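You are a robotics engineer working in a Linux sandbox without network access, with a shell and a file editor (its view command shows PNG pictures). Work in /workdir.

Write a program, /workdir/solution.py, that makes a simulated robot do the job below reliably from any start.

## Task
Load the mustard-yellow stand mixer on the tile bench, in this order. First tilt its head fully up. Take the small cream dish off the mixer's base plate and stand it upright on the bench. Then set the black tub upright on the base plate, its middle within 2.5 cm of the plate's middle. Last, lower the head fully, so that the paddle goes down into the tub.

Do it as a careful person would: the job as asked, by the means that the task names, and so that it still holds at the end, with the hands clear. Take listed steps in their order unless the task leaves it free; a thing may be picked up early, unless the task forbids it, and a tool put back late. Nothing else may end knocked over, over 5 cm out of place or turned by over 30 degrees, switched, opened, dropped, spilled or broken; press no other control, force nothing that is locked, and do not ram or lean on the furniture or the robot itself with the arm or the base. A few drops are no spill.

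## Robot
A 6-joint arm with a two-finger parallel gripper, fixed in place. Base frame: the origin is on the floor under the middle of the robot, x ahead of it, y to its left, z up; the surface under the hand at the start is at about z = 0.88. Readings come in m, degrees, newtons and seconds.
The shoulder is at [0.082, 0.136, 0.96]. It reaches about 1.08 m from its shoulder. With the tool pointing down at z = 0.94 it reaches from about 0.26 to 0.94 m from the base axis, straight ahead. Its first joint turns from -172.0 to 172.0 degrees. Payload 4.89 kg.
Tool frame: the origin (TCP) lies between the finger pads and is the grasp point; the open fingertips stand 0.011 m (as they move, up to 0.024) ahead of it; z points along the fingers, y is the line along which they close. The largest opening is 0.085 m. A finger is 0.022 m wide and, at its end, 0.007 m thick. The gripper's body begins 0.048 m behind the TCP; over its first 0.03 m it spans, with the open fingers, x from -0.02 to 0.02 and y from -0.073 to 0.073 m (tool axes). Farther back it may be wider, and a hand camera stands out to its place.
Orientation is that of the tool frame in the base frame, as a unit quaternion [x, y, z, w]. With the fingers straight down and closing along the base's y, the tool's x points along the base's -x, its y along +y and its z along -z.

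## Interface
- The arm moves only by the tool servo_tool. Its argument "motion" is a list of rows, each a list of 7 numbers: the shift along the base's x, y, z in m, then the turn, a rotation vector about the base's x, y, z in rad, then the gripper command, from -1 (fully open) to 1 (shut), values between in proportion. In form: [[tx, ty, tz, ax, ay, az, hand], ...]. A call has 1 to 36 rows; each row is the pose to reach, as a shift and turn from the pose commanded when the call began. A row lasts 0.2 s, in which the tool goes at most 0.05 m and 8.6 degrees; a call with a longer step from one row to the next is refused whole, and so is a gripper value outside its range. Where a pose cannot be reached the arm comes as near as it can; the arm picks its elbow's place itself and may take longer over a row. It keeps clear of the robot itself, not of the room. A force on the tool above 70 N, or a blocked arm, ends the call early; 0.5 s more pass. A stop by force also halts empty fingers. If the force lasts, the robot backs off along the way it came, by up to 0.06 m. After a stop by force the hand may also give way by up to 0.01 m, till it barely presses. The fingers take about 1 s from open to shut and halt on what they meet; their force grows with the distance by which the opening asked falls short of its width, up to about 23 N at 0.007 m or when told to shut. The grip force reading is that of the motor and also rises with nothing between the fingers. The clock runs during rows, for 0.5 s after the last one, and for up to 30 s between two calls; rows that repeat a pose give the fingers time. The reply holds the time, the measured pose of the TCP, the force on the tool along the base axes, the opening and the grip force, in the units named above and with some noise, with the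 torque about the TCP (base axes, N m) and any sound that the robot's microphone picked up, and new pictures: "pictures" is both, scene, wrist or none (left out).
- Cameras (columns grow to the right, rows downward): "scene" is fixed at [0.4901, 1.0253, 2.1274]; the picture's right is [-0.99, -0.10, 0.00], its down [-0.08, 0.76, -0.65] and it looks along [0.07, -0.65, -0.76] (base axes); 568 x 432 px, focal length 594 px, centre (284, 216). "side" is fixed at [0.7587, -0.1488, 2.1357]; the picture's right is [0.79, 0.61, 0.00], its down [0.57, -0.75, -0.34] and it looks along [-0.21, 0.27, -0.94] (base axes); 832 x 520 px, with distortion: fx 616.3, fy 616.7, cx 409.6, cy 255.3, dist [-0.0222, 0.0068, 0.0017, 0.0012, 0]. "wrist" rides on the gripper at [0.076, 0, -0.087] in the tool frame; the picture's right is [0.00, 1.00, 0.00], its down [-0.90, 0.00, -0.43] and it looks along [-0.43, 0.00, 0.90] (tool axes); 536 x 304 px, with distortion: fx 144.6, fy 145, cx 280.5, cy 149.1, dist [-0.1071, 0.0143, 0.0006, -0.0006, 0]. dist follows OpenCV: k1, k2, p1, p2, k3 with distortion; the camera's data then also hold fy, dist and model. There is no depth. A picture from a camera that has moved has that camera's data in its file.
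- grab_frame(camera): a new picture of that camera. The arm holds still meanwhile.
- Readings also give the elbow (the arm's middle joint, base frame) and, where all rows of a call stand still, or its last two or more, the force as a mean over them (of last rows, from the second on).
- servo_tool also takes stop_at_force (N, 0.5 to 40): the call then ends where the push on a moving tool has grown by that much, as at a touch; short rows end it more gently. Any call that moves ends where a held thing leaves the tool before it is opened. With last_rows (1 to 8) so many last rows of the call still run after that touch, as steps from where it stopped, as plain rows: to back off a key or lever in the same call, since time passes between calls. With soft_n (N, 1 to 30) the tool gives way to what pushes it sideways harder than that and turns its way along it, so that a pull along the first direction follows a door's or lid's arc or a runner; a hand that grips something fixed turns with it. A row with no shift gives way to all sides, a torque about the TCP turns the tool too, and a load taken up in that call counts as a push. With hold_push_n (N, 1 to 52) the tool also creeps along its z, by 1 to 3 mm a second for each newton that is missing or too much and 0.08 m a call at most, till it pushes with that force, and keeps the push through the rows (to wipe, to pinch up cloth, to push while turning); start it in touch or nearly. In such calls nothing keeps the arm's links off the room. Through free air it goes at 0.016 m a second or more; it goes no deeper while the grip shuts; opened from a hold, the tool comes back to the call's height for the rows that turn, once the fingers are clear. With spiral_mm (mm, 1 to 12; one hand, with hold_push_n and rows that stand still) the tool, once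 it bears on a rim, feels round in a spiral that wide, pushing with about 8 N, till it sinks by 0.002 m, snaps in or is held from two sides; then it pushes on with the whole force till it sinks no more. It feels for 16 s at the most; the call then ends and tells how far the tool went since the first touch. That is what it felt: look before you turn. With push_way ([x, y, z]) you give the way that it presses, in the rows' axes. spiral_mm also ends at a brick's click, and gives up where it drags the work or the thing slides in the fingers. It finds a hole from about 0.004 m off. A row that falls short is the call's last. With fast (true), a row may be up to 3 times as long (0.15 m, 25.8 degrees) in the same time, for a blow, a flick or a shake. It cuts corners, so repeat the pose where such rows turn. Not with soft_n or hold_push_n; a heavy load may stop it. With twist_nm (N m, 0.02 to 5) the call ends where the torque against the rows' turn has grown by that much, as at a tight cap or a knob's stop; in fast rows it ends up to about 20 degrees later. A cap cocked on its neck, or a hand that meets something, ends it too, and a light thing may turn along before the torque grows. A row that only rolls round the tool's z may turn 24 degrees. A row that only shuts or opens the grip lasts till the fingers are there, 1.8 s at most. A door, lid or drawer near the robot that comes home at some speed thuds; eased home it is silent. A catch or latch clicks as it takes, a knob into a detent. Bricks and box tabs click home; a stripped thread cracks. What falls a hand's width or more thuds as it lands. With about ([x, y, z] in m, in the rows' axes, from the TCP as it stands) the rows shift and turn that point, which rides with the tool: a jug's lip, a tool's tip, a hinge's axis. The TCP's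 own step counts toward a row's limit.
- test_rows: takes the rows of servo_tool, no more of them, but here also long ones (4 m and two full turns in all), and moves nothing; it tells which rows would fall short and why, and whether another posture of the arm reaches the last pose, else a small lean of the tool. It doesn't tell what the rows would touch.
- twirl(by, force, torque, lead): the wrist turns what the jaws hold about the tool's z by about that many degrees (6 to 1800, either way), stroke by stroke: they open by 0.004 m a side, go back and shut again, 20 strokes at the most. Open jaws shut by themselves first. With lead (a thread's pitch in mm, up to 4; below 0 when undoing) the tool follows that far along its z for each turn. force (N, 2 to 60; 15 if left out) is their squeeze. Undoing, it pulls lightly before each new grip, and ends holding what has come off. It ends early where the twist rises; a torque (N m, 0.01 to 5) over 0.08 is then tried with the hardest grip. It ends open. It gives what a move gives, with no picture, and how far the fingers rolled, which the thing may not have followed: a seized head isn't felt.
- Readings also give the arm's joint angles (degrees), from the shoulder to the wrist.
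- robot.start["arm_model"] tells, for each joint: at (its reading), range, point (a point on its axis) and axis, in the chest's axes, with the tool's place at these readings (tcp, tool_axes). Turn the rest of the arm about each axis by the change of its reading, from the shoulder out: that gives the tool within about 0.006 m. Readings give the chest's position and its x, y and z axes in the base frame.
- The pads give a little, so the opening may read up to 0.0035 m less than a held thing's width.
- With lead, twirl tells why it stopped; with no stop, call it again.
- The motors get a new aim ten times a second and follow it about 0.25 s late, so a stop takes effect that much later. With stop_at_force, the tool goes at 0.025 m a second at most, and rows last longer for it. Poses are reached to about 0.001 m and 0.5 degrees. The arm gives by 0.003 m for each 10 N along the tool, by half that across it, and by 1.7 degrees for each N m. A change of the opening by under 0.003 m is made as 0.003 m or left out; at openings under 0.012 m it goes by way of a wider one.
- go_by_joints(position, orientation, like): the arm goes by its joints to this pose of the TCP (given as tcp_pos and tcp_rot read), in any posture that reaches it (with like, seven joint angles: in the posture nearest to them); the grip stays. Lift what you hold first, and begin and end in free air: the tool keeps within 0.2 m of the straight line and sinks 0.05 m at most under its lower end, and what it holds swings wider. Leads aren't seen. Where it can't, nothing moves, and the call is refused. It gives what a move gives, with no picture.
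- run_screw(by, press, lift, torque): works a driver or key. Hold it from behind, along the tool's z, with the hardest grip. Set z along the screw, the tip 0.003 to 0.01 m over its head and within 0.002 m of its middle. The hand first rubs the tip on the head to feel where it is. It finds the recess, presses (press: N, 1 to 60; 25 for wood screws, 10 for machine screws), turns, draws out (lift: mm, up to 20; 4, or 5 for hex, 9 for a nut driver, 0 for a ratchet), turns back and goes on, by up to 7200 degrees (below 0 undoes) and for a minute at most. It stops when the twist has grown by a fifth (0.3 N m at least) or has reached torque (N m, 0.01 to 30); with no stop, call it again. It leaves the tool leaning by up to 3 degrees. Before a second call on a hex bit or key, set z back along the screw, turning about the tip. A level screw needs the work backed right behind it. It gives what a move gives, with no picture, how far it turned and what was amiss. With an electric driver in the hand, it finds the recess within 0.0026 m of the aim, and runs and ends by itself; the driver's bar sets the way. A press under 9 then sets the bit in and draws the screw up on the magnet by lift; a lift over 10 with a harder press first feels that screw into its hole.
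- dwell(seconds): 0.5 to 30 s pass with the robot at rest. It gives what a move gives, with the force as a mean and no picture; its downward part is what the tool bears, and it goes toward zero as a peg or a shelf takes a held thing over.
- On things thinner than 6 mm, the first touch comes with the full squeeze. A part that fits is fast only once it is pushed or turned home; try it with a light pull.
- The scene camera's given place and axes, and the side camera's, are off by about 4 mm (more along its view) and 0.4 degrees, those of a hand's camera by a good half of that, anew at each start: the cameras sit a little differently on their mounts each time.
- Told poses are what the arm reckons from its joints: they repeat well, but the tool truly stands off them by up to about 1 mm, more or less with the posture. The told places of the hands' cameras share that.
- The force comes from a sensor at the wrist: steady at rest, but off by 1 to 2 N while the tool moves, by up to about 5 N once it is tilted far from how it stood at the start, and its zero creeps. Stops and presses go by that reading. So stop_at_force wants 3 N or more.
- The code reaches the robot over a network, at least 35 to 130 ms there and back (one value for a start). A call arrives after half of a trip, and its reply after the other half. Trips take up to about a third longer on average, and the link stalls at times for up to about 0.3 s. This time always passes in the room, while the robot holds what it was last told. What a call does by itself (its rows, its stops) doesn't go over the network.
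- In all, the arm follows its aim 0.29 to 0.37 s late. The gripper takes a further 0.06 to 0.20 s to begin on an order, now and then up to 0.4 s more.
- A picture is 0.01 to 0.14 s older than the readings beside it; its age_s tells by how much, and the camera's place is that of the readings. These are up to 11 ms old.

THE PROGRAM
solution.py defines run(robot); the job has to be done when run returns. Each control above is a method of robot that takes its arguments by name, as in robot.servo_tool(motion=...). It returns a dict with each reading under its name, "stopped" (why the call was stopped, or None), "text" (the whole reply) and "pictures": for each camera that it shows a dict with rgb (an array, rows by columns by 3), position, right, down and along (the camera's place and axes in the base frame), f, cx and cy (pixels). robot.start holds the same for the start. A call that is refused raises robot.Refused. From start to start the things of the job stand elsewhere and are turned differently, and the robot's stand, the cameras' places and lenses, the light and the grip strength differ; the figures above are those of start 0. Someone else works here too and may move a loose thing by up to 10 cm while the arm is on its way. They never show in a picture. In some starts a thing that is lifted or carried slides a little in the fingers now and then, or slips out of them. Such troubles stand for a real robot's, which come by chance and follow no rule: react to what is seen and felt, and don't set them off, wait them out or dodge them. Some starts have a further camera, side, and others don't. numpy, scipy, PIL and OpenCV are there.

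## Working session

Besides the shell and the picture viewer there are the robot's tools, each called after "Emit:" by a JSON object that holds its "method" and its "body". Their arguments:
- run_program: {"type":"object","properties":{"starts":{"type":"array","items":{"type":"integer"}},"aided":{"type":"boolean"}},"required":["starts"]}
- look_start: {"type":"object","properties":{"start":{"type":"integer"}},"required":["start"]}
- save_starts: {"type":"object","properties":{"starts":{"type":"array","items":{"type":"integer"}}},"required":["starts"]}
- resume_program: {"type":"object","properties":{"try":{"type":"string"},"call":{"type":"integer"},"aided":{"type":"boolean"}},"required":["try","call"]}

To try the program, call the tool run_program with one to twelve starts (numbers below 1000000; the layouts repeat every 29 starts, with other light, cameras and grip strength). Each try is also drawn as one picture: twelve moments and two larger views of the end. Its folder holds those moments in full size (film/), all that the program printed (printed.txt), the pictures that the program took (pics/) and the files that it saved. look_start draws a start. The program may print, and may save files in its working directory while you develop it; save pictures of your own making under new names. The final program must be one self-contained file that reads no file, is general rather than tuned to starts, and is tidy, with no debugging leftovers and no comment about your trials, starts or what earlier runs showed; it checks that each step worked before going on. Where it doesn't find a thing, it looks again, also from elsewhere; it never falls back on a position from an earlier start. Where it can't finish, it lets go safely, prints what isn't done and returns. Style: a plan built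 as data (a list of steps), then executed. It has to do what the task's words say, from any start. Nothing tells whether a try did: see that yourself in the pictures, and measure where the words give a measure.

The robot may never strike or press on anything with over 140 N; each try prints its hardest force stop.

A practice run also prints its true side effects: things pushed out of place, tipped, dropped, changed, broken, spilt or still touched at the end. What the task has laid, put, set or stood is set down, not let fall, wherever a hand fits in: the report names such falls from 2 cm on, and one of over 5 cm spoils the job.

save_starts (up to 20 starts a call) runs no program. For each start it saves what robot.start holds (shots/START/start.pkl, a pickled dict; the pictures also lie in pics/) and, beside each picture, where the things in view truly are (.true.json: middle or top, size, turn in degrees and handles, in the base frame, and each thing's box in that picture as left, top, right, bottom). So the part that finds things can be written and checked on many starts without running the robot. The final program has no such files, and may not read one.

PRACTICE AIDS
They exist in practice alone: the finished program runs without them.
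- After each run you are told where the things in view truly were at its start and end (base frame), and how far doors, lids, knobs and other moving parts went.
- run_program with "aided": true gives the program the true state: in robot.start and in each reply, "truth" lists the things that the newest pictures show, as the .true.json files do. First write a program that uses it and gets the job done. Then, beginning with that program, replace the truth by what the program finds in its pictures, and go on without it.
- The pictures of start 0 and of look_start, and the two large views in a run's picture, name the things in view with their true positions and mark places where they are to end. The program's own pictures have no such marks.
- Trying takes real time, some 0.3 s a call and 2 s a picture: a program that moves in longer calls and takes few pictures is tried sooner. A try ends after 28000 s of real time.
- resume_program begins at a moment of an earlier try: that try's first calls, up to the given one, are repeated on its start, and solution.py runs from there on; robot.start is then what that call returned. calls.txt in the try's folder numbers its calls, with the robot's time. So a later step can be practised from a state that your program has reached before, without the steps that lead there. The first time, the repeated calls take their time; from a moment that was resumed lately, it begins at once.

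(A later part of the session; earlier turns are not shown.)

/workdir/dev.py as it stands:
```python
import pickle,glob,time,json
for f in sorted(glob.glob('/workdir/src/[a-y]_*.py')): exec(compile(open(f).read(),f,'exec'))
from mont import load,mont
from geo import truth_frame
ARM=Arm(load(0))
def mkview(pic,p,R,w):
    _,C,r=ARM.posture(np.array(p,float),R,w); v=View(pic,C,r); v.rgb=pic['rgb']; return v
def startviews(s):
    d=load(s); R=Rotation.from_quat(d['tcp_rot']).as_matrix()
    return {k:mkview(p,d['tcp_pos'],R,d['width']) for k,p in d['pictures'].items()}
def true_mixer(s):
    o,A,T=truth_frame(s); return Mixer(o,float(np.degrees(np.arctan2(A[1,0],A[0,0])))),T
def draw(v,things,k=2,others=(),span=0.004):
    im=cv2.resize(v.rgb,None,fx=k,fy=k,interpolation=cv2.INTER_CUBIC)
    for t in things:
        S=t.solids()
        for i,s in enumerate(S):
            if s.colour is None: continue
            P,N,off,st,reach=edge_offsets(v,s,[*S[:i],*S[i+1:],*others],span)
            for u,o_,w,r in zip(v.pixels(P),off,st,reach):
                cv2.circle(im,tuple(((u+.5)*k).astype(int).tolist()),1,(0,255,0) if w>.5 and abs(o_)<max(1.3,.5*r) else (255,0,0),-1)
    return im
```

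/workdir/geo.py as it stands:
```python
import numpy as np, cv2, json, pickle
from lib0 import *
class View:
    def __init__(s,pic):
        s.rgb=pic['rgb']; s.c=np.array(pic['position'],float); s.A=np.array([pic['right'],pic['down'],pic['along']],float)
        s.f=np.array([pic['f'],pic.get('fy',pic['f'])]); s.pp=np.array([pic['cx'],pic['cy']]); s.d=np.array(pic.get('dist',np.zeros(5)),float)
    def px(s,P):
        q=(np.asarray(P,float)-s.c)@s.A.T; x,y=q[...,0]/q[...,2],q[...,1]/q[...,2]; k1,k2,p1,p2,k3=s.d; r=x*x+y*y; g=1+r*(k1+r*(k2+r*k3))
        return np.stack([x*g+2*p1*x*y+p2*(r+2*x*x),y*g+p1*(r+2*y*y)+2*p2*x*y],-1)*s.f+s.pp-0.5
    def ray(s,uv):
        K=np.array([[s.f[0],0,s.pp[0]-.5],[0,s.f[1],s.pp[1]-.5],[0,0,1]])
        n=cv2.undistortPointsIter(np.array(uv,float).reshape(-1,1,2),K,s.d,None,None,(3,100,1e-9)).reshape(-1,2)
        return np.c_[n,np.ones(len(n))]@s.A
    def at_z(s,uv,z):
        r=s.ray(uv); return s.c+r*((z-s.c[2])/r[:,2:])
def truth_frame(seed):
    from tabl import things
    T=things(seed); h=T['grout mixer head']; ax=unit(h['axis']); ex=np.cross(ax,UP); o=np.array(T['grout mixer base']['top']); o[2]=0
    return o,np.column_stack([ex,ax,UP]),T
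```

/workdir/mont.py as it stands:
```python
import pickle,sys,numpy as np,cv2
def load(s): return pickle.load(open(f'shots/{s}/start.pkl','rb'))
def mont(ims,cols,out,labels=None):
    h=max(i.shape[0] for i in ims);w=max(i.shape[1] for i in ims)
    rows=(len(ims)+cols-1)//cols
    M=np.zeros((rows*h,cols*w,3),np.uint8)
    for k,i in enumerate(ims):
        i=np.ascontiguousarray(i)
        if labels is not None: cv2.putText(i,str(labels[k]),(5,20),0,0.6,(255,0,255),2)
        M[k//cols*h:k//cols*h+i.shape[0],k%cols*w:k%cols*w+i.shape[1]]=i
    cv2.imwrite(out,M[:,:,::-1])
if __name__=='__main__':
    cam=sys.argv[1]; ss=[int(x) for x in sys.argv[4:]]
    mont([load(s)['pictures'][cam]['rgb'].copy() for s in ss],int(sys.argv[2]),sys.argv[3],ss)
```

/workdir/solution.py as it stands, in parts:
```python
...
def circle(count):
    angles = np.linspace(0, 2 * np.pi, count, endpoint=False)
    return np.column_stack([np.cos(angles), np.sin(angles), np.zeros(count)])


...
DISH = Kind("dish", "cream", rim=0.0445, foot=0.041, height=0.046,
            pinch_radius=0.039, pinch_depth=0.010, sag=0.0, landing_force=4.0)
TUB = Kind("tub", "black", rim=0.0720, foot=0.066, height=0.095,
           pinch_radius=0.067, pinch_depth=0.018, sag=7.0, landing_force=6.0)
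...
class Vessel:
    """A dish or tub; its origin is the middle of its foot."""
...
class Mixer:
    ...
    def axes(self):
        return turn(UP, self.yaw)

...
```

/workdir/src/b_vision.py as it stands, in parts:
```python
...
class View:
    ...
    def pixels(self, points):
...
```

View /workdir/runs/006_start0/film.png

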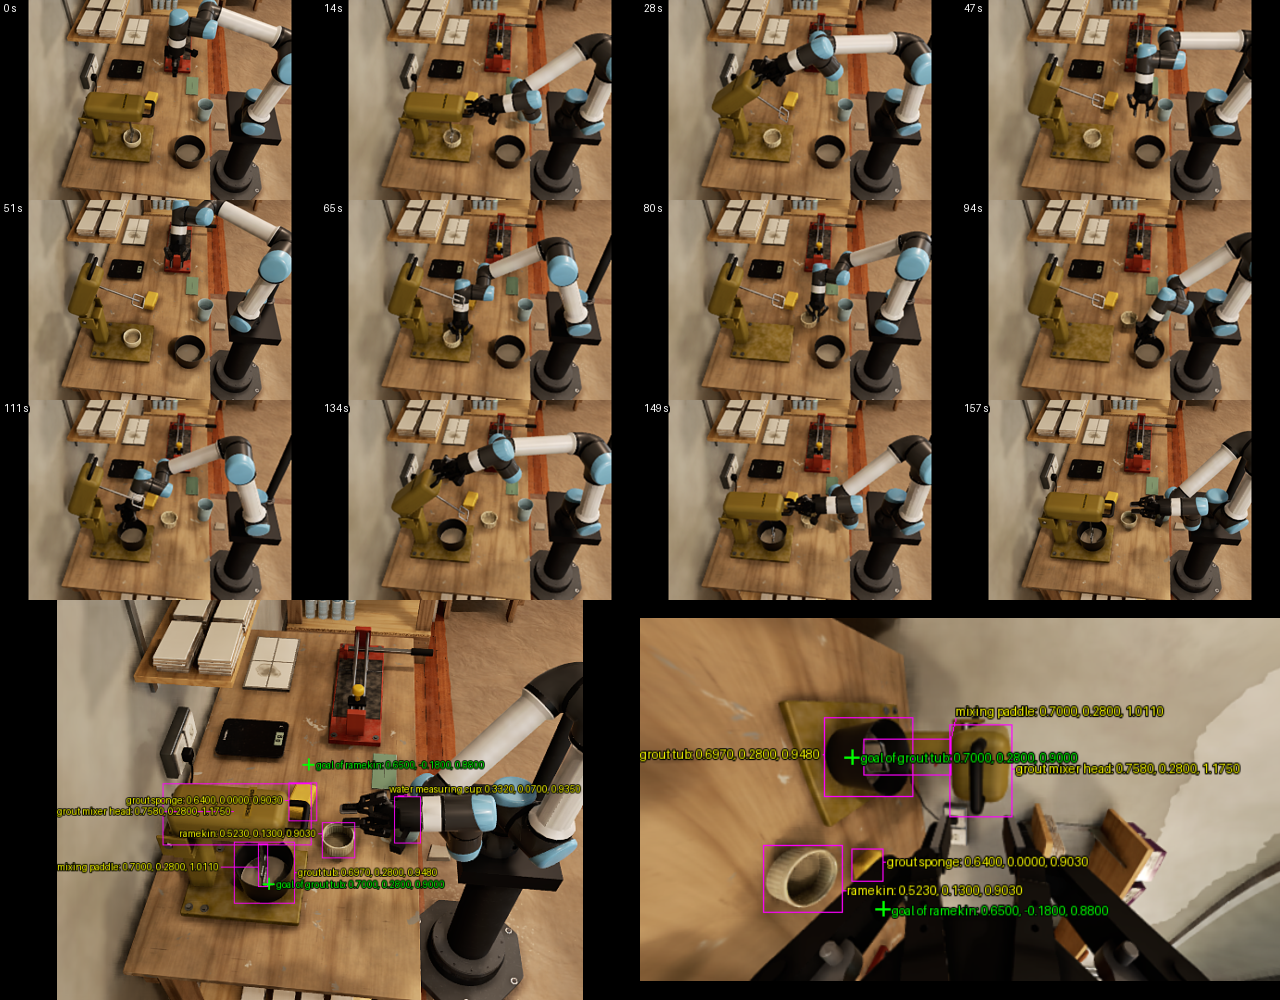

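Emit:
{"method": "run_program", "body": {"starts": [4,8,12,16,18,20], "aided": true}}

```text
start 4: the program ran to its end; ended at 190 s after 94 calls; force stops 0; side effects: none; picture: runs/007_start4/film.png
truly, at the start (base frame, m): grout mixer head middle [0.734, -0.338, 1.175], turned to -0.0 degrees (shut 0.0, open 65.0); ramekin middle [0.693, -0.297, 0.923], turned 135.0 degrees; tile bench top top [0.332, -0.587, 0.88], turned -135.0 degrees; grout tub middle [0.575, 0.023, 0.928], turned -16.0 degrees; grout mixer base top [0.693, -0.297, 0.9], turned -135.0 degrees; vice jaw middle [0.763, 0.326, 0.95], slid to -0.0 (shut 0.0, open 0.08); vice screw bar middle [0.711, 0.378, 0.926], turned to -0.0 degrees (shut 0.0, open 200.0)
truly, at the end (base frame, m): grout mixer head middle [0.734, -0.338, 1.175], turned to -0.0 degrees (shut 0.0, open 65.0); ramekin middle [0.596, -0.485, 0.903], turned 117.0 degrees; tile bench top top [0.332, -0.587, 0.88], turned -135.0 degrees; grout tub middle [0.689, -0.294, 0.948], turned -32.0 degrees; grout mixer base top [0.693, -0.297, 0.9], turned -135.0 degrees; mixing paddle middle [0.693, -0.297, 1.011], turned to -0.0 degrees (shut 0.0, open 360.0); water measuring cup middle [0.403, -0.304, 0.935], turned 135.0 degrees; grout mixer switch middle [0.772, -0.444, 1.024], turned to -0.0 degrees (shut 0.0, open 48.0); grout sponge middle [0.453, -0.453, 0.903]
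truly, parts that move: grout mixer head turns from 0 (shut) to 65 (open) degrees: -0 at the start, -0 to 65 on the way, -0 at the end; vice jaw slides from 0 (shut) to 80 (open) mm: -0 at the start, -0 to -0 on the way, -0 at the end; vice screw bar turns from 0 (shut) to 200 (open) degrees: -0 at the start, -0 to -0 on the way, -0 at the end; mixing paddle turns from 0 (shut) to 360 (open) degrees: -0 at the start, -0 to -0 on the way, -0 at the end; grout mixer switch turns from 0 (shut) to 48 (open) degrees: -0 at the start, -0 to -0 on the way, -0 at the end; scoring carriage slides from 0 (shut) to 300 (open) mm: 0 at the start, 0 to 0 on the way, 0 at the end; kitchen scale tare button slides from 0 (shut) to 2 (open) mm: -0 at the start, -0 to -0 on the way, -0 at the end
Trying to stand the dish on the bench: the dish is not where it was
The mixer is loaded.

start 8: the program ran to its end; ended at 166 s after 82 calls; force stops 0; side effects: none; picture: runs/007_start8/film.png
truly, at the start (base frame, m): grout mixer head middle [0.808, 0.48, 1.175], turned to -0.0 degrees (shut 0.0, open 65.0); ramekin middle [0.75, 0.48, 0.923], turned 180.0 degrees; tile bench top top [0.7, 0.02, 0.88], turned -90.0 degrees; grout tub middle [0.493, 0.59, 0.928], turned -28.0 degrees; grout mixer base top [0.75, 0.48, 0.9], turned -90.0 degrees; water measuring cup middle [0.422, 0.27, 0.935], turned 180.0 degrees; marked green tile middle [0.45, 0.04, 0.884], turned -90.0 degrees; grout sponge middle [0.69, 0.2, 0.903]; wall tile middle [0.87, 0.154, 1.364], turned -91.0 degrees; scoring carriage middle [0.55, -0.155, 1.011], slid to 0.0 (shut 0.0, open 0.3); wall tile middle [0.871, 0.154, 1.372], turned -90.0 degrees; wall tile middle [0.869, 0.153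, 1.38], turned -89.0 degrees; wall tile middle [0.871, 0.152, 1.388], turned -89.0 degrees; wall tile middle [0.87, 0.152, 1.396], turned -89.0 degrees; wall tile middle [0.87, -0.019, 1.364], turned -91.0 degrees; wall tile middle [0.873, -0.017, 1.372], turned -89.0 degrees
truly, at the end (base frame, m): grout mixer head middle [0.808, 0.48, 1.175], turned to -0.0 degrees (shut 0.0, open 65.0); ramekin middle [0.579, 0.315, 0.903], turned -169.0 degrees; tile bench top top [0.7, 0.02, 0.88], turned -90.0 degrees; grout tub middle [0.74, 0.481, 0.948], turned -59.0 degrees; grout mixer base top [0.75, 0.48, 0.9], turned -90.0 degrees; mixing paddle middle [0.75, 0.48, 1.011], turned to -0.0 degrees (shut 0.0, open 360.0); water measuring cup middle [0.422, 0.27, 0.935], turned 180.0 degrees; grout mixer switch middle [0.91, 0.432, 1.024], turned to -0.0 degrees (shut 0.0, open 48.0); grout sponge middle [0.69, 0.2, 0.903]
truly, parts that move: grout mixer head turns from 0 (shut) to 65 (open) degrees: -0 at the start, -0 to 65 on the way, -0 at the end; scoring carriage slides from 0 (shut) to 300 (open) mm: 0 at the start, 0 to 0 on the way, 0 at the end; mixing paddle turns from 0 (shut) to 360 (open) degrees: -0 at the start, -0 to -0 on the way, -0 at the end; grout mixer switch turns from 0 (shut) to 48 (open) degrees: -0 at the start, -0 to -0 on the way, -0 at the end; vice jaw slides from 0 (shut) to 80 (open) mm: -0 at the start, -0 to -0 on the way, -0 at the end
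The mixer is loaded.

start 12: the program ran to its end; ended at 157 s after 82 calls; force stops 0; side effects: none; picture: runs/007_start12/film.png
truly, at the start (base frame, m): grout mixer head middle [0.734, -0.338, 1.175], turned to -0.0 degrees (shut 0.0, open 65.0); ramekin middle [0.693, -0.297, 0.923], turned 135.0 degrees; tile bench top top [0.332, -0.587, 0.88], turned -135.0 degrees; grout tub middle [0.483, -0.271, 0.928], turned -142.0 degrees; grout mixer base top [0.693, -0.297, 0.9], turned -135.0 degrees; vice jaw middle [0.763, 0.326, 0.95], slid to -0.0 (shut 0.0, open 0.08); vice screw bar middle [0.711, 0.378, 0.926], turned to -0.0 degrees (shut 0.0, open 200.0)
truly, at the end (base frame, m): grout mixer head middle [0.734, -0.338, 1.175], turned to -0.0 degrees (shut 0.0, open 65.0); ramekin middle [0.617, -0.106, 0.903], turned 136.0 degrees; tile bench top top [0.332, -0.587, 0.88], turned -135.0 degrees; grout tub middle [0.691, -0.293, 0.948], turned -128.0 degrees; grout mixer base top [0.693, -0.297, 0.9], turned -135.0 degrees; mixing paddle middle [0.693, -0.297, 1.011], turned to -0.0 degrees (shut 0.0, open 360.0); water measuring cup middle [0.293, -0.194, 0.935], turned 135.0 degrees; grout mixer switch middle [0.772, -0.444, 1.024], turned to -0.0 degrees (shut 0.0, open 48.0); grout sponge middle [0.453, -0.453, 0.903]
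truly, parts that move: grout mixer head turns from 0 (shut) to 65 (open) degrees: -0 at the start, -0 to 65 on the way, -0 at the end; vice jaw slides from 0 (shut) to 80 (open) mm: -0 at the start, -0 to -0 on the way, -0 at the end; vice screw bar turns from 0 (shut) to 200 (open) degrees: -0 at the start, -0 to -0 on the way, -0 at the end; mixing paddle turns from 0 (shut) to 360 (open) degrees: -0 at the start, -0 to -0 on the way, -0 at the end; grout mixer switch turns from 0 (shut) to 48 (open) degrees: -0 at the start, -0 to -0 on the way, -0 at the end; scoring carriage slides from 0 (shut) to 300 (open) mm: 0 at the start, 0 to 0 on the way, 0 at the end; kitchen scale tare button slides from 0 (shut) to 2 (open) mm: -0 at the start, -0 to -0 on the way, -0 at the end
The mixer is loaded.

start 16: the program ran to its end; ended at 8 s after 4 calls; force stops 0; side effects: none; picture: runs/007_start16/film.png
truly, at the start (base frame, m): grout mixer head middle [0.338, 0.804, 1.175], turned to -0.0 degrees (shut 0.0, open 65.0); ramekin middle [0.297, 0.764, 0.923], turned -135.0 degrees; tile bench top top [0.587, 0.403, 0.88], turned -45.0 degrees; grout tub middle [0.028, 0.747, 0.928], turned -157.0 degrees; grout mixer base top [0.297, 0.764, 0.9], turned -45.0 degrees; scoring carriage middle [0.605, 0.173, 1.011], slid to 0.0 (shut 0.0, open 0.3); marked green tile middle [0.396, 0.24, 0.884], turned -45.0 degrees; sprung stem of the scoring wheel middle [0.605, 0.173, 0.948], slid to -0.0 (shut 0.0, open 0.004)
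truly, at the end (base frame, m): grout mixer head middle [0.338, 0.804, 1.175], turned to -0.0 degrees (shut 0.0, open 65.0); ramekin middle [0.297, 0.764, 0.923], turned -135.0 degrees; tile bench top top [0.587, 0.403, 0.88], turned -45.0 degrees; grout tub middle [0.028, 0.747, 0.928], turned -157.0 degrees; grout mixer base top [0.297, 0.764, 0.9], turned -45.0 degrees; marked green tile middle [0.396, 0.24, 0.884], turned -45.0 degrees; water measuring cup middle [0.12, 0.545, 0.935], turned -135.0 degrees; grout sponge middle [0.453, 0.523, 0.903]; scoring carriage middle [0.605, 0.173, 1.011], slid to 0.0 (shut 0.0, open 0.3); wall tile middle [0.612, 0.618, 1.364], turned -46.0 degrees; wall tile middle [0.613, 0.619, 1.372], turned -45.0 degrees; wall tile middle [0.613, 0.617, 1.38], turned -44.0 degrees; wall tile middle [0.615, 0.618, 1.388], turned -44.0 degrees; wall tile middle [0.614, 0.616, 1.396], turned -44.0 degrees
truly, parts that move: grout mixer head turns from 0 (shut) to 65 (open) degrees: -0 at the start, -0 to -0 on the way, -0 at the end; scoring carriage slides from 0 (shut) to 300 (open) mm: 0 at the start, 0 to 0 on the way, 0 at the end; sprung stem of the scoring wheel slides from 0 (shut) to 4 (open) mm: -0 at the start, -0 to -0 on the way, -0 at the end
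Trying to tilt the head fully up: the arm did not get there: the arm fell short
Trying to tilt the head fully up: the arm did not get there: the arm fell short
Trying to tilt the head fully up: the arm did not get there: the arm fell short
Trying to tilt the head fully up: the arm did not get there: the arm fell short
Not done: tilt the head fully up; stand the dish on the bench; set the tub on the plate; lower the head into the tub

start 18: the program ran to its end; ended at 230 s after 135 calls; force stops 0; side effects: none; picture: runs/007_start18/film.png
truly, at the start (base frame, m): grout mixer head middle [0.91, -0.232, 1.175], turned to -0.0 degrees (shut 0.0, open 65.0); ramekin middle [0.87, -0.191, 0.923], turned 135.0 degrees; tile bench top top [0.509, -0.481, 0.88], turned -135.0 degrees; grout tub middle [0.862, 0.04, 0.928], turned 39.0 degrees; grout mixer base top [0.87, -0.191, 0.9], turned -135.0 degrees; water measuring cup middle [0.616, -0.049, 0.935], turned 135.0 degrees
truly, at the end (base frame, m): grout mixer head middle [0.91, -0.232, 1.175], turned to -0.0 degrees (shut 0.0, open 65.0); ramekin middle [0.688, -0.102, 0.903], turned 144.0 degrees; tile bench top top [0.509, -0.481, 0.88], turned -135.0 degrees; grout tub middle [0.864, -0.183, 0.948], turned 15.0 degrees; grout mixer base top [0.87, -0.191, 0.9], turned -135.0 degrees; mixing paddle middle [0.87, -0.191, 1.011], turned to -0.0 degrees (shut 0.0, open 360.0); water measuring cup middle [0.595, -0.009, 0.935], turned 124.0 degrees; grout mixer switch middle [0.949, -0.338, 1.024], turned to -0.0 degrees (shut 0.0, open 48.0); grout sponge middle [0.629, -0.347, 0.903]
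truly, parts that move: grout mixer head turns from 0 (shut) to 65 (open) degrees: -0 at the start, -0 to 65 on the way, -0 at the end; mixing paddle turns from 0 (shut) to 360 (open) degrees: -0 at the start, -0 to -0 on the way, -0 at the end; grout mixer switch turns from 0 (shut) to 48 (open) degrees: -0 at the start, -0 to -0 on the way, -0 at the end; scoring carriage slides from 0 (shut) to 300 (open) mm: 0 at the start, 0 to 0 on the way, 0 at the end
Trying to stand the dish on the bench: the dish is not where it was
Trying to stand the dish on the bench: the dish is not where it was
Trying to stand the dish on the bench: the dish is not where it was
The mixer is loaded.

start 20: the program ran to its end; ended at 154 s after 83 calls; force stops 0; side effects: none; picture: runs/007_start20/film.png
truly, at the start (base frame, m): grout mixer head middle [0.858, 0.38, 1.175], turned to -0.0 degrees (shut 0.0, open 65.0); ramekin middle [0.8, 0.38, 0.923], turned 180.0 degrees; tile bench top top [0.75, -0.08, 0.88], turned -90.0 degrees; grout tub middle [0.683, 0.559, 0.928], turned -10.0 degrees; grout mixer base top [0.8, 0.38, 0.9], turned -90.0 degrees; water measuring cup middle [0.52, 0.332, 0.935], turned 180.0 degrees; marked green tile middle [0.5, -0.06, 0.884], turned -90.0 degrees; grout sponge middle [0.74, 0.1, 0.903]; scoring carriage middle [0.6, -0.255, 1.011], slid to 0.0 (shut 0.0, open 0.3); wall tile middle [0.92, 0.054, 1.364], turned -91.0 degrees; wall tile middle [0.921, 0.054, 1.372], turned -90.0 degrees; wall tile middle [0.919, 0.053, 1.38], turned -89.0 degrees; wall tile middle [0.921, 0.052, 1.388], turned -89.0 degrees; wall tile middle [0.92, 0.052, 1.396], turned -89.0 degrees
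truly, at the end (base frame, m): grout mixer head middle [0.858, 0.38, 1.175], turned to -0.0 degrees (shut 0.0, open 65.0); ramekin middle [0.614, 0.277, 0.903], turned 173.0 degrees; tile bench top top [0.75, -0.08, 0.88], turned -90.0 degrees; grout tub middle [0.794, 0.382, 0.948], turned -39.0 degrees; grout mixer base top [0.8, 0.38, 0.9], turned -90.0 degrees; water measuring cup middle [0.52, 0.332, 0.935], turned 180.0 degrees; mixing paddle middle [0.8, 0.38, 1.011], turned to -0.0 degrees (shut 0.0, open 360.0); grout mixer switch middle [0.96, 0.332, 1.024], turned to -0.0 degrees (shut 0.0, open 48.0); grout sponge middle [0.74, 0.1, 0.903]
truly, parts that move: grout mixer head turns from 0 (shut) to 65 (open) degrees: -0 at the start, -0 to 65 on the way, -0 at the end; scoring carriage slides from 0 (shut) to 300 (open) mm: 0 at the start, 0 to 0 on the way, 0 at the end; mixing paddle turns from 0 (shut) to 360 (open) degrees: -0 at the start, -0 to -0 on the way, -0 at the end; grout mixer switch turns from 0 (shut) to 48 (open) degrees: -0 at the start, -0 to -0 on the way, -0 at the end; vice jaw slides from 0 (shut) to 80 (open) mm: -0 at the start, -0 to -0 on the way, -0 at the end; vice screw bar turns from 0 (shut) to 200 (open) degrees: -0 at the start, -0 to -0 on the way, -0 at the end; pressure release valve turns from 0 (shut) to 90 (open) degrees: 0 at the start, 0 to 0 on the way, 0 at the end
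The mixer is loaded.
```

```bash
cd /workdir && cut -c1-200 runs/007_start16/log.txt | head -8; echo; grep -v " 20.0 p" runs/007_start18/log.txt | cut -c1-170 | sed -n '10,135p'
```

```text
  grip HandleGrip(low_pitch=20, high_pitch=20, yaw=0) 0.1s
  route [[-206.8, -0.0, 1215.2]] 0.0s
   t4.9 n18  p [-292.5, -277.8, 1223.2] err 290.9 F [-1.4, -1.5, -0.2] w 0.0405 0.1 q [31, -27, 0, 109, 106, 77, 49] the arm fell short
Trying to tilt the head fully up: the arm did not get there: the arm fell short
  grip HandleGrip(low_pitch=20, high_pitch=20, yaw=0) 0.1s
  route [[-206.8, -0.0, 1215.2]] 0.0s
   t6.0 n11  p [-291.3, -277.1, 1223.5] err 289.8 F [-1.4, -1.3, -0.3] w 0.0405 0.0 q [31, -27, 0, 109, 106, 77, 50] the arm fell short
Trying to tilt the head fully up: the arm did not get there: the arm fell short

   t43.7 n1  p [108.8, 0.4, 1422.5] err 5.4 F [3.2, -2.1, -3.5] w 0.04 0.0 q [-22, 44, 0, 28, 146, 103, 97] 
   t45.2 n4  p [13.3, -16.9, 1448.2] err 0.6 F [3.8, -1.8, -3.8] w 0.0403 0.1 q [-20, 27, 0, 52, 154, 105, 97] 
   look #1 wrist
  mixer True [870.7, -193.3] -45.04 64.58 ('ERR', [2.6, -1.1], np.float64(-0.04), np.float64(-0.42))
  route [[-240.0, 0.0, 1170.0]] 0.0s
   t49.2 n16  p [-240.2, -0.3, 1170.2] err 0.5 F [0.4, -0.4, -1.3] w 0.0403 0.1 q [-23, 10, 0, 81, 100, 67, 114] 
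   look #2 wrist
   look #3 scene
   look #4 side
  route [[-200.0, -280.0, 1200.0]] 0.0s
   t52.4 n11  p [-199.7, -280.3, 1200.2] err 0.5 F [0.1, 0.0, -2.3] w 0.0403 0.0 q [-54, 1, 0, 83, 80, 65, 80] 
   look #5 wrist
   look #6 scene
   look #7 side
  mixer True [867.3, -189.5] -44.26 65.0 ('ERR', [-2.4, -0.8], np.float64(0.74), 0.0)
  spot tub 0.16 0 None 
  spot tub 0.16 0.21 ([-132.5, 108.9, 897.0], 14) ('ERR', [19.7, -51.7, 15.0], 0)
  spot tub 0.45 0.59 ([-165.7, 161.1, 880.0], 0) ('ERR', [-1.7, 0.5, -0.5], 0)
  spot tub 0.45 0.39 ([-164.1, 164.6, 880.0], 0) ('ERR', [-0.1, 3.9, -0.5], 0)
  spot dish 0.16 0.69 ([0.7, 1.0, 900.0], 0) ('ERR', [-2.2, 0.3, 0.0], 0)
  spot dish 0.16 0.45 ([-1.1, 2.2, 900.0], 0) ('ERR', [-4.0, 1.4, 0.0], 0)
  carry 60 34 -1 -> 60 [-190.0, -70.0, 880.0] 0.02 0 0.3s
  route [[-80.0, -130.0, 1080.0], [34.5, -18.5, 1001.0]] 0.2s
   t60.2 n16  p [34.6, -19.2, 1001.1] err 0.8 F [0.4, -0.7, -2.0] w 0.0403 0.1 q [-32, 39, 0, 71, 134, 66, 138] 
   look #8 wrist
  spot dish 0.13 0.54 ([1.3, 1.5, 900.0], 0) ('ERR', [-1.6, 0.7, 0.0], 0)
   t64.3 n17 5.0 p [35.2, -18.7, 936.4] err 0.8 F [0.7, -0.6, -1.8] w 0.04 0.1 q [-31, 42, 0, 75, 142, 66, 138] 
   look #9 wrist
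  spot dish 0.13 0 None 
   t65.3 n1  p [35.3, -18.7, 936.5] err 0.8 F [0.6, -0.5, -1.8] w 0.04 0.1 q [-31, 42, 0, 75, 142, 66, 138] 
   t66.6 n3  p [35.4, -18.4, 1002.0] err 0.5 F [0.9, -0.3, -2.6] w 0.0403 0.0 q [-31, 39, 0, 71, 134, 66, 138] 
Trying to stand the dish on the bench: the dish is not where it was
  route [[-80.0, -130.0, 1080.0], [-240.0, 0.0, 1170.0]] 0.1s
   t70.5 n16  p [-240.2, -0.3, 1169.8] err 0.4 F [0.5, -0.7, -1.8] w 0.0403 0.0 q [-23, 9, 0, 82, 101, 67, 113] 
   look #10 wrist
   look #11 scene
   look #12 side
  route [[-200.0, -280.0, 1200.0]] 0.0s
   t73.7 n11  p [-200.4, -280.2, 1200.0] err 0.5 F [-0.3, -0.1, -1.7] w 0.0403 0.1 q [-54, 0, 0, 83, 79, 65, 79] 
   look #13 wrist
   look #14 scene
   look #15 side
  mixer True [867.1, -189.6] -44.4 65.0 ('ERR', [-2.5, -1.1], np.float64(0.6), 0.0)
  spot tub 0.16 0.59 ([-166.1, 160.7, 880.0], 0) ('ERR', [-1.8, 0.2, -0.5], 0)
  spot tub 0.16 0.49 ([-165.6, 165.0, 880.0], 0) ('ERR', [-1.3, 4.5, -0.5], 0)
  spot dish 0.16 0.73 ([0.4, 1.4, 900.0], 0) ('ERR', [-2.6, 0.4, 0.0], 0)
  spot dish 0.16 0.5 ([-1.5, 2.4, 900.0], 0) ('ERR', [-4.6, 1.4, 0.0], 0)
  carry 60 34 -1 -> 60 [-190.0, -70.0, 880.0] 0.02 0 0.2s
  route [[-80.0, -130.0, 1080.0], [34.2, -18.1, 1001.0]] 0.1s
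   t79.5 n16  p [34.4, -18.2, 1001.2] err 0.3 F [0.1, -0.3, -2.0] w 0.0403 0.1 q [-31, 39, 0, 71, 134, 66, 138] 
   look #16 wrist
  spot dish 0.13 0.57 ([1.6, 2.0, 900.0], 0) ('ERR', [-1.4, 1.0, 0.0], 0)
   t83.7 n17 5.0 p [34.9, -17.7, 935.9] err 0.5 F [0.4, -1.1, -1.9] w 0.04 0.0 q [-31, 42, 0, 75, 142, 66, 138] 
   look #17 wrist
  spot dish 0.13 0 None 
   t84.7 n1  p [35.1, -17.7, 936.1] err 0.4 F [0.7, -1.1, -1.5] w 0.04 0.0 q [-31, 42, 0, 75, 142, 66, 138] 
   t86.0 n3  p [35.0, -17.5, 1001.3] err 0.3 F [0.2, -1.3, -2.3] w 0.0403 0.1 q [-31, 39, 0, 71, 134, 66, 138] 
Trying to stand the dish on the bench: the dish is not where it was
  route [[-80.0, -130.0, 1080.0], [-240.0, 0.0, 1170.0]] 0.1s
   t90.0 n16  p [-240.6, 0.4, 1169.9] err 0.7 F [0.0, -0.3, -2.1] w 0.0403 0.1 q [-23, 9, 0, 82, 101, 67, 114] 
   look #18 wrist
   look #19 scene
   look #20 side
  route [[-200.0, -280.0, 1200.0]] 0.0s
   t93.2 n11  p [-199.9, -280.8, 1200.1] err 0.8 F [-0.2, -0.4, -1.7] w 0.0403 0.2 q [-54, 0, 0, 83, 79, 65, 79] 
   look #21 wrist
   look #22 scene
   look #23 side
  mixer True [867.1, -189.7] -44.32 65.0 ('ERR', [-2.5, -1.2], np.float64(0.68), 0.0)
  spot tub 0.16 0.6 ([-166.1, 161.1, 880.0], 0) ('ERR', [-2.0, 0.3, -0.5], 0)
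  spot tub 0.16 0.49 ([-166.1, 165.4, 880.0], 0) ('ERR', [-2.0, 4.6, -0.5], 0)
  spot dish 0.16 0.73 ([0.4, 0.9, 900.0], 0) ('ERR', [-2.5, -0.2, 0.0], 0)
  spot dish 0.16 0.45 ([-1.3, 2.5, 900.0], 0) ('ERR', [-4.3, 1.4, 0.0], 0)
  carry 60 34 -1 -> 60 [-190.0, -70.0, 880.0] 0.02 0 0.3s
  route [[-80.0, -130.0, 1080.0], [34.2, -18.6, 1001.0]] 0.1s
   t100.2 n16  p [33.8, -18.7, 1001.1] err 0.5 F [0.6, -0.5, -1.8] w 0.0403 0.0 q [-32, 38, 0, 71, 134, 66, 138] 
   look #24 wrist
  spot dish 0.13 0.52 ([1.4, 2.1, 900.0], 0) ('ERR', [-1.5, 1.0, 0.0], 0)
   t104.4 n17 5.0 p [34.9, -17.6, 936.4] err 0.5 F [0.6, -0.7, -1.9] w 0.04 0.0 q [-31, 42, 0, 75, 142, 66, 138] 
   look #25 wrist
  spot dish 0.13 0 None 
   t105.3 n1  p [34.9, -17.6, 936.3] err 0.5 F [0.2, -0.9, -2.1] w 0.04 0.1 q [-31, 42, 0, 75, 142, 66, 138] 
   t106.6 n3  p [35.1, -17.7, 1001.7] err 0.4 F [0.1, -1.2, -2.3] w 0.0403 0.0 q [-31, 39, 0, 71, 134, 66, 138] 
Trying to stand the dish on the bench: the dish is not where it was
  route [[-80.0, -130.0, 1080.0], [-240.0, 0.0, 1170.0]] 0.1s
   t110.6 n16  p [-240.2, -0.3, 1170.3] err 0.5 F [-0.4, -0.9, -1.6] w 0.04 0.0 q [-23, 9, 0, 82, 100, 67, 113] 
   look #26 wrist
   look #27 scene
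   look #28 side
  route [[-200.0, -280.0, 1200.0]] 0.0s
   t113.8 n11  p [-200.1, -280.3, 1200.3] err 0.4 F [0.2, 0.0, -1.4] w 0.0403 0.1 q [-54, 1, 0, 83, 79, 66, 79] 
   look #29 wrist
   look #30 scene
   look #31 side
  mixer True [868.2, -189.4] -44.58 65.0 ('ERR', [-1.9, -0.2], np.float64(0.42), 0.0)
  spot tub 0.16 0.57 ([-167.3, 159.6, 880.0], 0) ('ERR', [-1.8, 0.6, -0.5], 0)
  spot tub 0.16 0.49 ([-166.7, 163.8, 880.0], 0) ('ERR', [-1.2, 4.7, -0.5], 0)
  spot dish 0.16 0.7 ([-0.4, 0.3, 900.0], 0) ('ERR', [-2.7, 0.1, 0.0], 0)
  spot dish 0.16 0.43 ([-1.7, 1.4, 900.0], 0) ('ERR', [-4.0, 1.3, 0.0], 0)
  carry 90 34 1 -> 90 [-190.0, -70.0, 880.0] 0.02 0 0.3s
  route [[-200.0, -260.0, 1080.0], [-39.4, 0.3, 1001.0]] 0.4s
   t121.7 n17  p [-39.4, 0.0, 1001.3] err 0.4 F [-0.1, -0.2, -2.1] w 0.0403 0.1 q [-31, 36, 0, 72, 116, 57, 106] 
   look #32 wrist
  spot dish 0.13 0.47 ([0.3, 0.8, 900.0], 0) ('ERR', [-2.1, 0.6, 0.0], 0)
   t125.9 n17 5.0 p [-38.4, 0.4, 936.0] err 0.5 F [-0.3, -0.4, -1.8] w 0.04 0.1 q [-31, 39, 0, 76, 124, 57, 106] 
   look #33 wrist
  spot dish 0.13 0.58 ([0.7, 0.5, 900.0], 0) ('ERR', [-1.7, 0.4, 0.0], 0)
   t127.5 n1  p [-38.4, 0.2, 937.7] err 1.8 F [0.5, -1.5, 0.5] w 0.0104 19.8 q [-31, 39, 0, 76, 124, 57, 106] 
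   t129.0 n4  p [-38.8, 0.5, 956.0] err 0.5 F [-0.2, -0.5, -4.4] w 0.0095 19.8 q [-31, 38, 0, 75, 121, 57, 106] 
   t138.7 n26 7.0 p [-229.5, -70.3, 936.1] err 0.6 F [0.3, -1.7, -3.6] w 0.0092 19.8 q [-34, 15, 0, 114, 136, 57, 102] 
   t141.0 n13 4.0 p [-228.8, -70.4, 920.3] err 16.3 F [-0.5, -0.4, -3.5] w 0.0092 19.7 q [-34, 16, 0, 115, 138, 57, 103] stopped in row 9: the force on the tool changed b
   t142.5 n1  p [-228.7, -70.4, 920.3] err 0.1 F [-0.8, -1.2, -1.5] w 0.0395 0.0 q [-34, 16, 0, 115, 138, 57, 103] 
   t143.8 n3  p [-229.1, -70.3, 984.8] err 0.7 F [-0.4, -0.3, -2.3] w 0.04 0.0 q [-34, 11, 0, 111, 129, 57, 103] 
   look #34 wrist
  spot dish 0.13 0.86 ([-191.4, -63.6, 880.0], 0) ('ERR', [-1.6, 0.5, 0.0], 0)
  carry 60 34 -1 -> 45 [-8.0, -0.0, 900.0] 0.02 -0.05 0.2s
  route [[-200.0, 0.0, 1080.0], [-109.3, 126.1, 1022.0]] 0.1s
   t147.3 n12  p [-109.6, 127.1, 1021.9] err 1.0 F [0.3, -1.0, -2.4] w 0.04 0.1 q [-16, 32, 0, 79, 142, 73, 153] 
   look #35 wrist
  spot tub 0.13 0.72 ([-164.8, 159.3, 880.0], 0) ('ERR', [0.7, 0.2, -0.5], 0)
   t151.6 n17 5.0 p [-106.7, 125.7, 956.4] err 0.6 F [0.4, -0.9, -1.7] w 0.04 0.1 q [-16, 36, 0, 83, 149, 73, 153] 
   look #36 wrist
  spot tub 0.13 0.72 ([-166.5, 160.9, 880.0], 0) ('ERR', [-1.0, 1.8, -0.5], 0)
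   t153.2 n1  p [-107.6, 125.1, 957.3] err 1.1 F [0.0, -1.2, -1.8] w 0.0087 20.2 q [-16, 36, 0, 83, 149, 72, 153] 
   t155.4 n8  p [-108.2, 127.5, 996.4] err 0.7 F [0.4, -0.6, -7.0] w 0.0073 19.6 q [-18, 35, 0, 79, 140, 67, 154] 
   t166.9 n41 7.0 p [39.2, -47.8, 996.5] err 0.7 F [-0.1, -0.4, -6.9] w 0.0073 19.7 q [-33, 37, 0, 75, 138, 67, 154] 
```

```bash
cd /workdir && cat >> dev.py <<'EOF'
def runviews(run):
    S=pickle.load(open(f'runs/{run}/shots.pkl','rb'))
    return S,[mkview(s['pic'],s['p'],s['R'],s['w']) for s in S]
def beliefs(s):
    return Mixer(*s['mixer']),{k:Vessel(k,*s['vessels'][k.name]) for k in (DISH,TUB) if k.name in s['vessels']}
EOF
cat > t4.py <<'EOF'
from dev import *
import sys
S,V=runviews(sys.argv[1]); ids=[int(x) for x in sys.argv[2:]]
ims=[]
for i in ids:
    v=V[i]; k=536/v.rgb.shape[1]
    ims.append(cv2.resize(v.rgb,None,fx=k,fy=k)); ims.append(cv2.resize(np.dstack([v.maps['wood'],v.maps['cream'],v.maps['mustard']])*255,None,fx=k,fy=k).astype(np.uint8))
mont(ims,4,'v/a.png',[i for i in ids for _ in (0,1)])
EOF
python3 t4.py 007_start18 26 27 28 29 8 9
```

```text
(no output)
```

View /workdir/v/a.png

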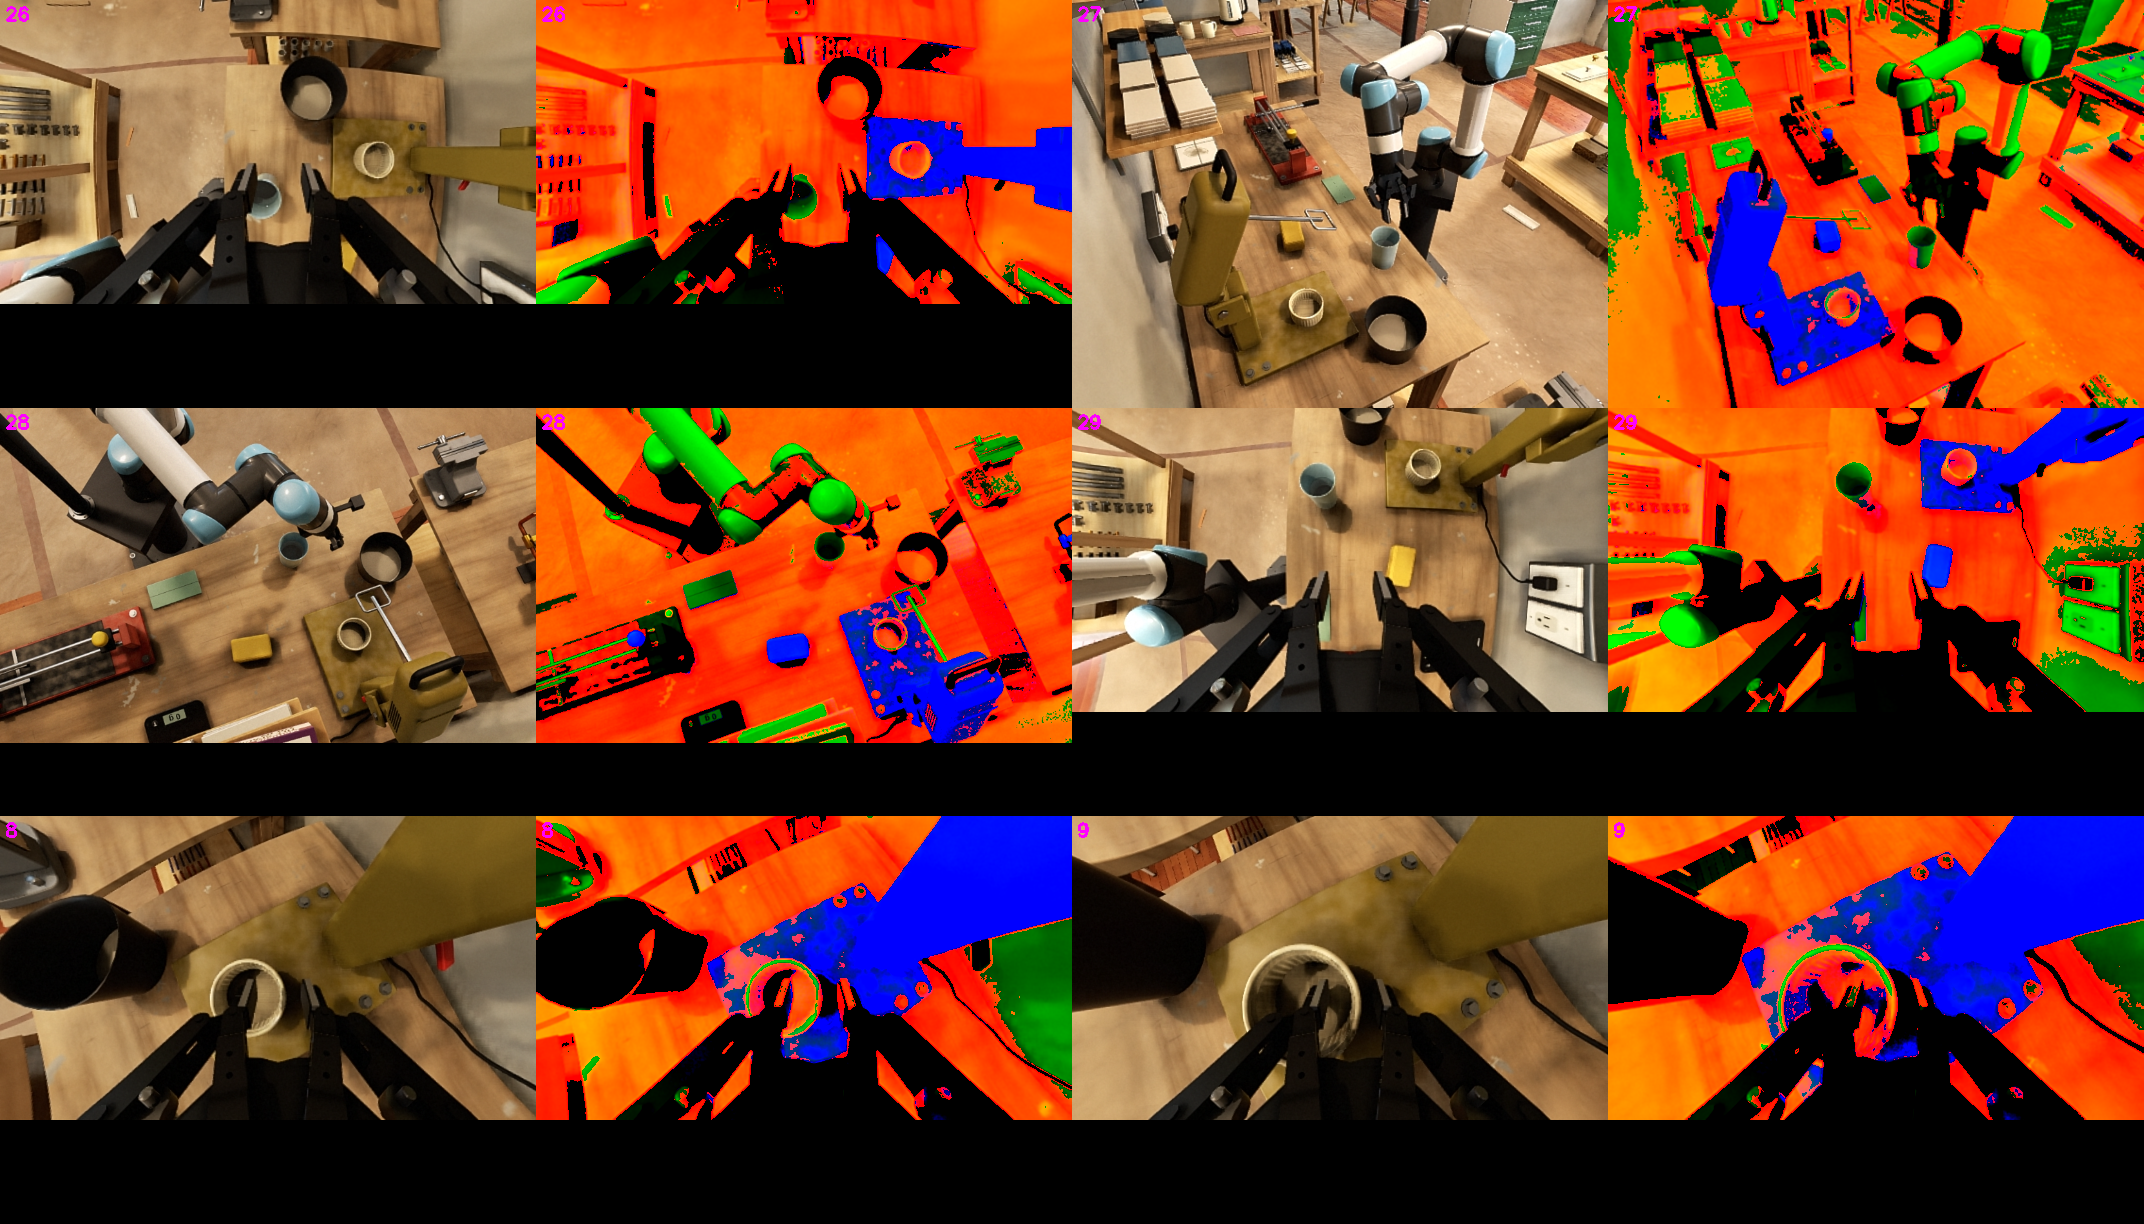

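```bash
cd /workdir && cat > t5.py <<'EOF'
from dev import *
ims=[]
for s,c in [(0,'side'),(18,'scene'),(4,'scene'),(16,'scene'),(18,'side'),(24,'side'),(16,'side'),(5,'scene')]:
    vs=startviews(s)
    if c not in vs: continue
    v=vs[c]; im=(255*(v.rgb/255.)**.6).astype(np.uint8).copy()
    for z in np.arange(0.8,1.8,0.1):
        P=np.array([-0.105,-0.175,z])+circle(24)*0.03
        if ((P-v.eye)@v.axes[2]).min()>0.1: cv2.polylines(im,[v.pixels(P).round().astype(np.int32)],True,(0,255,0),1)
    ims.append(cv2.resize(im,None,fx=400/im.shape[0],fy=400/im.shape[0]))
mont(ims[:6],3,'v/a.png')
EOF
python3 t5.py
```

```text
(no output)
```

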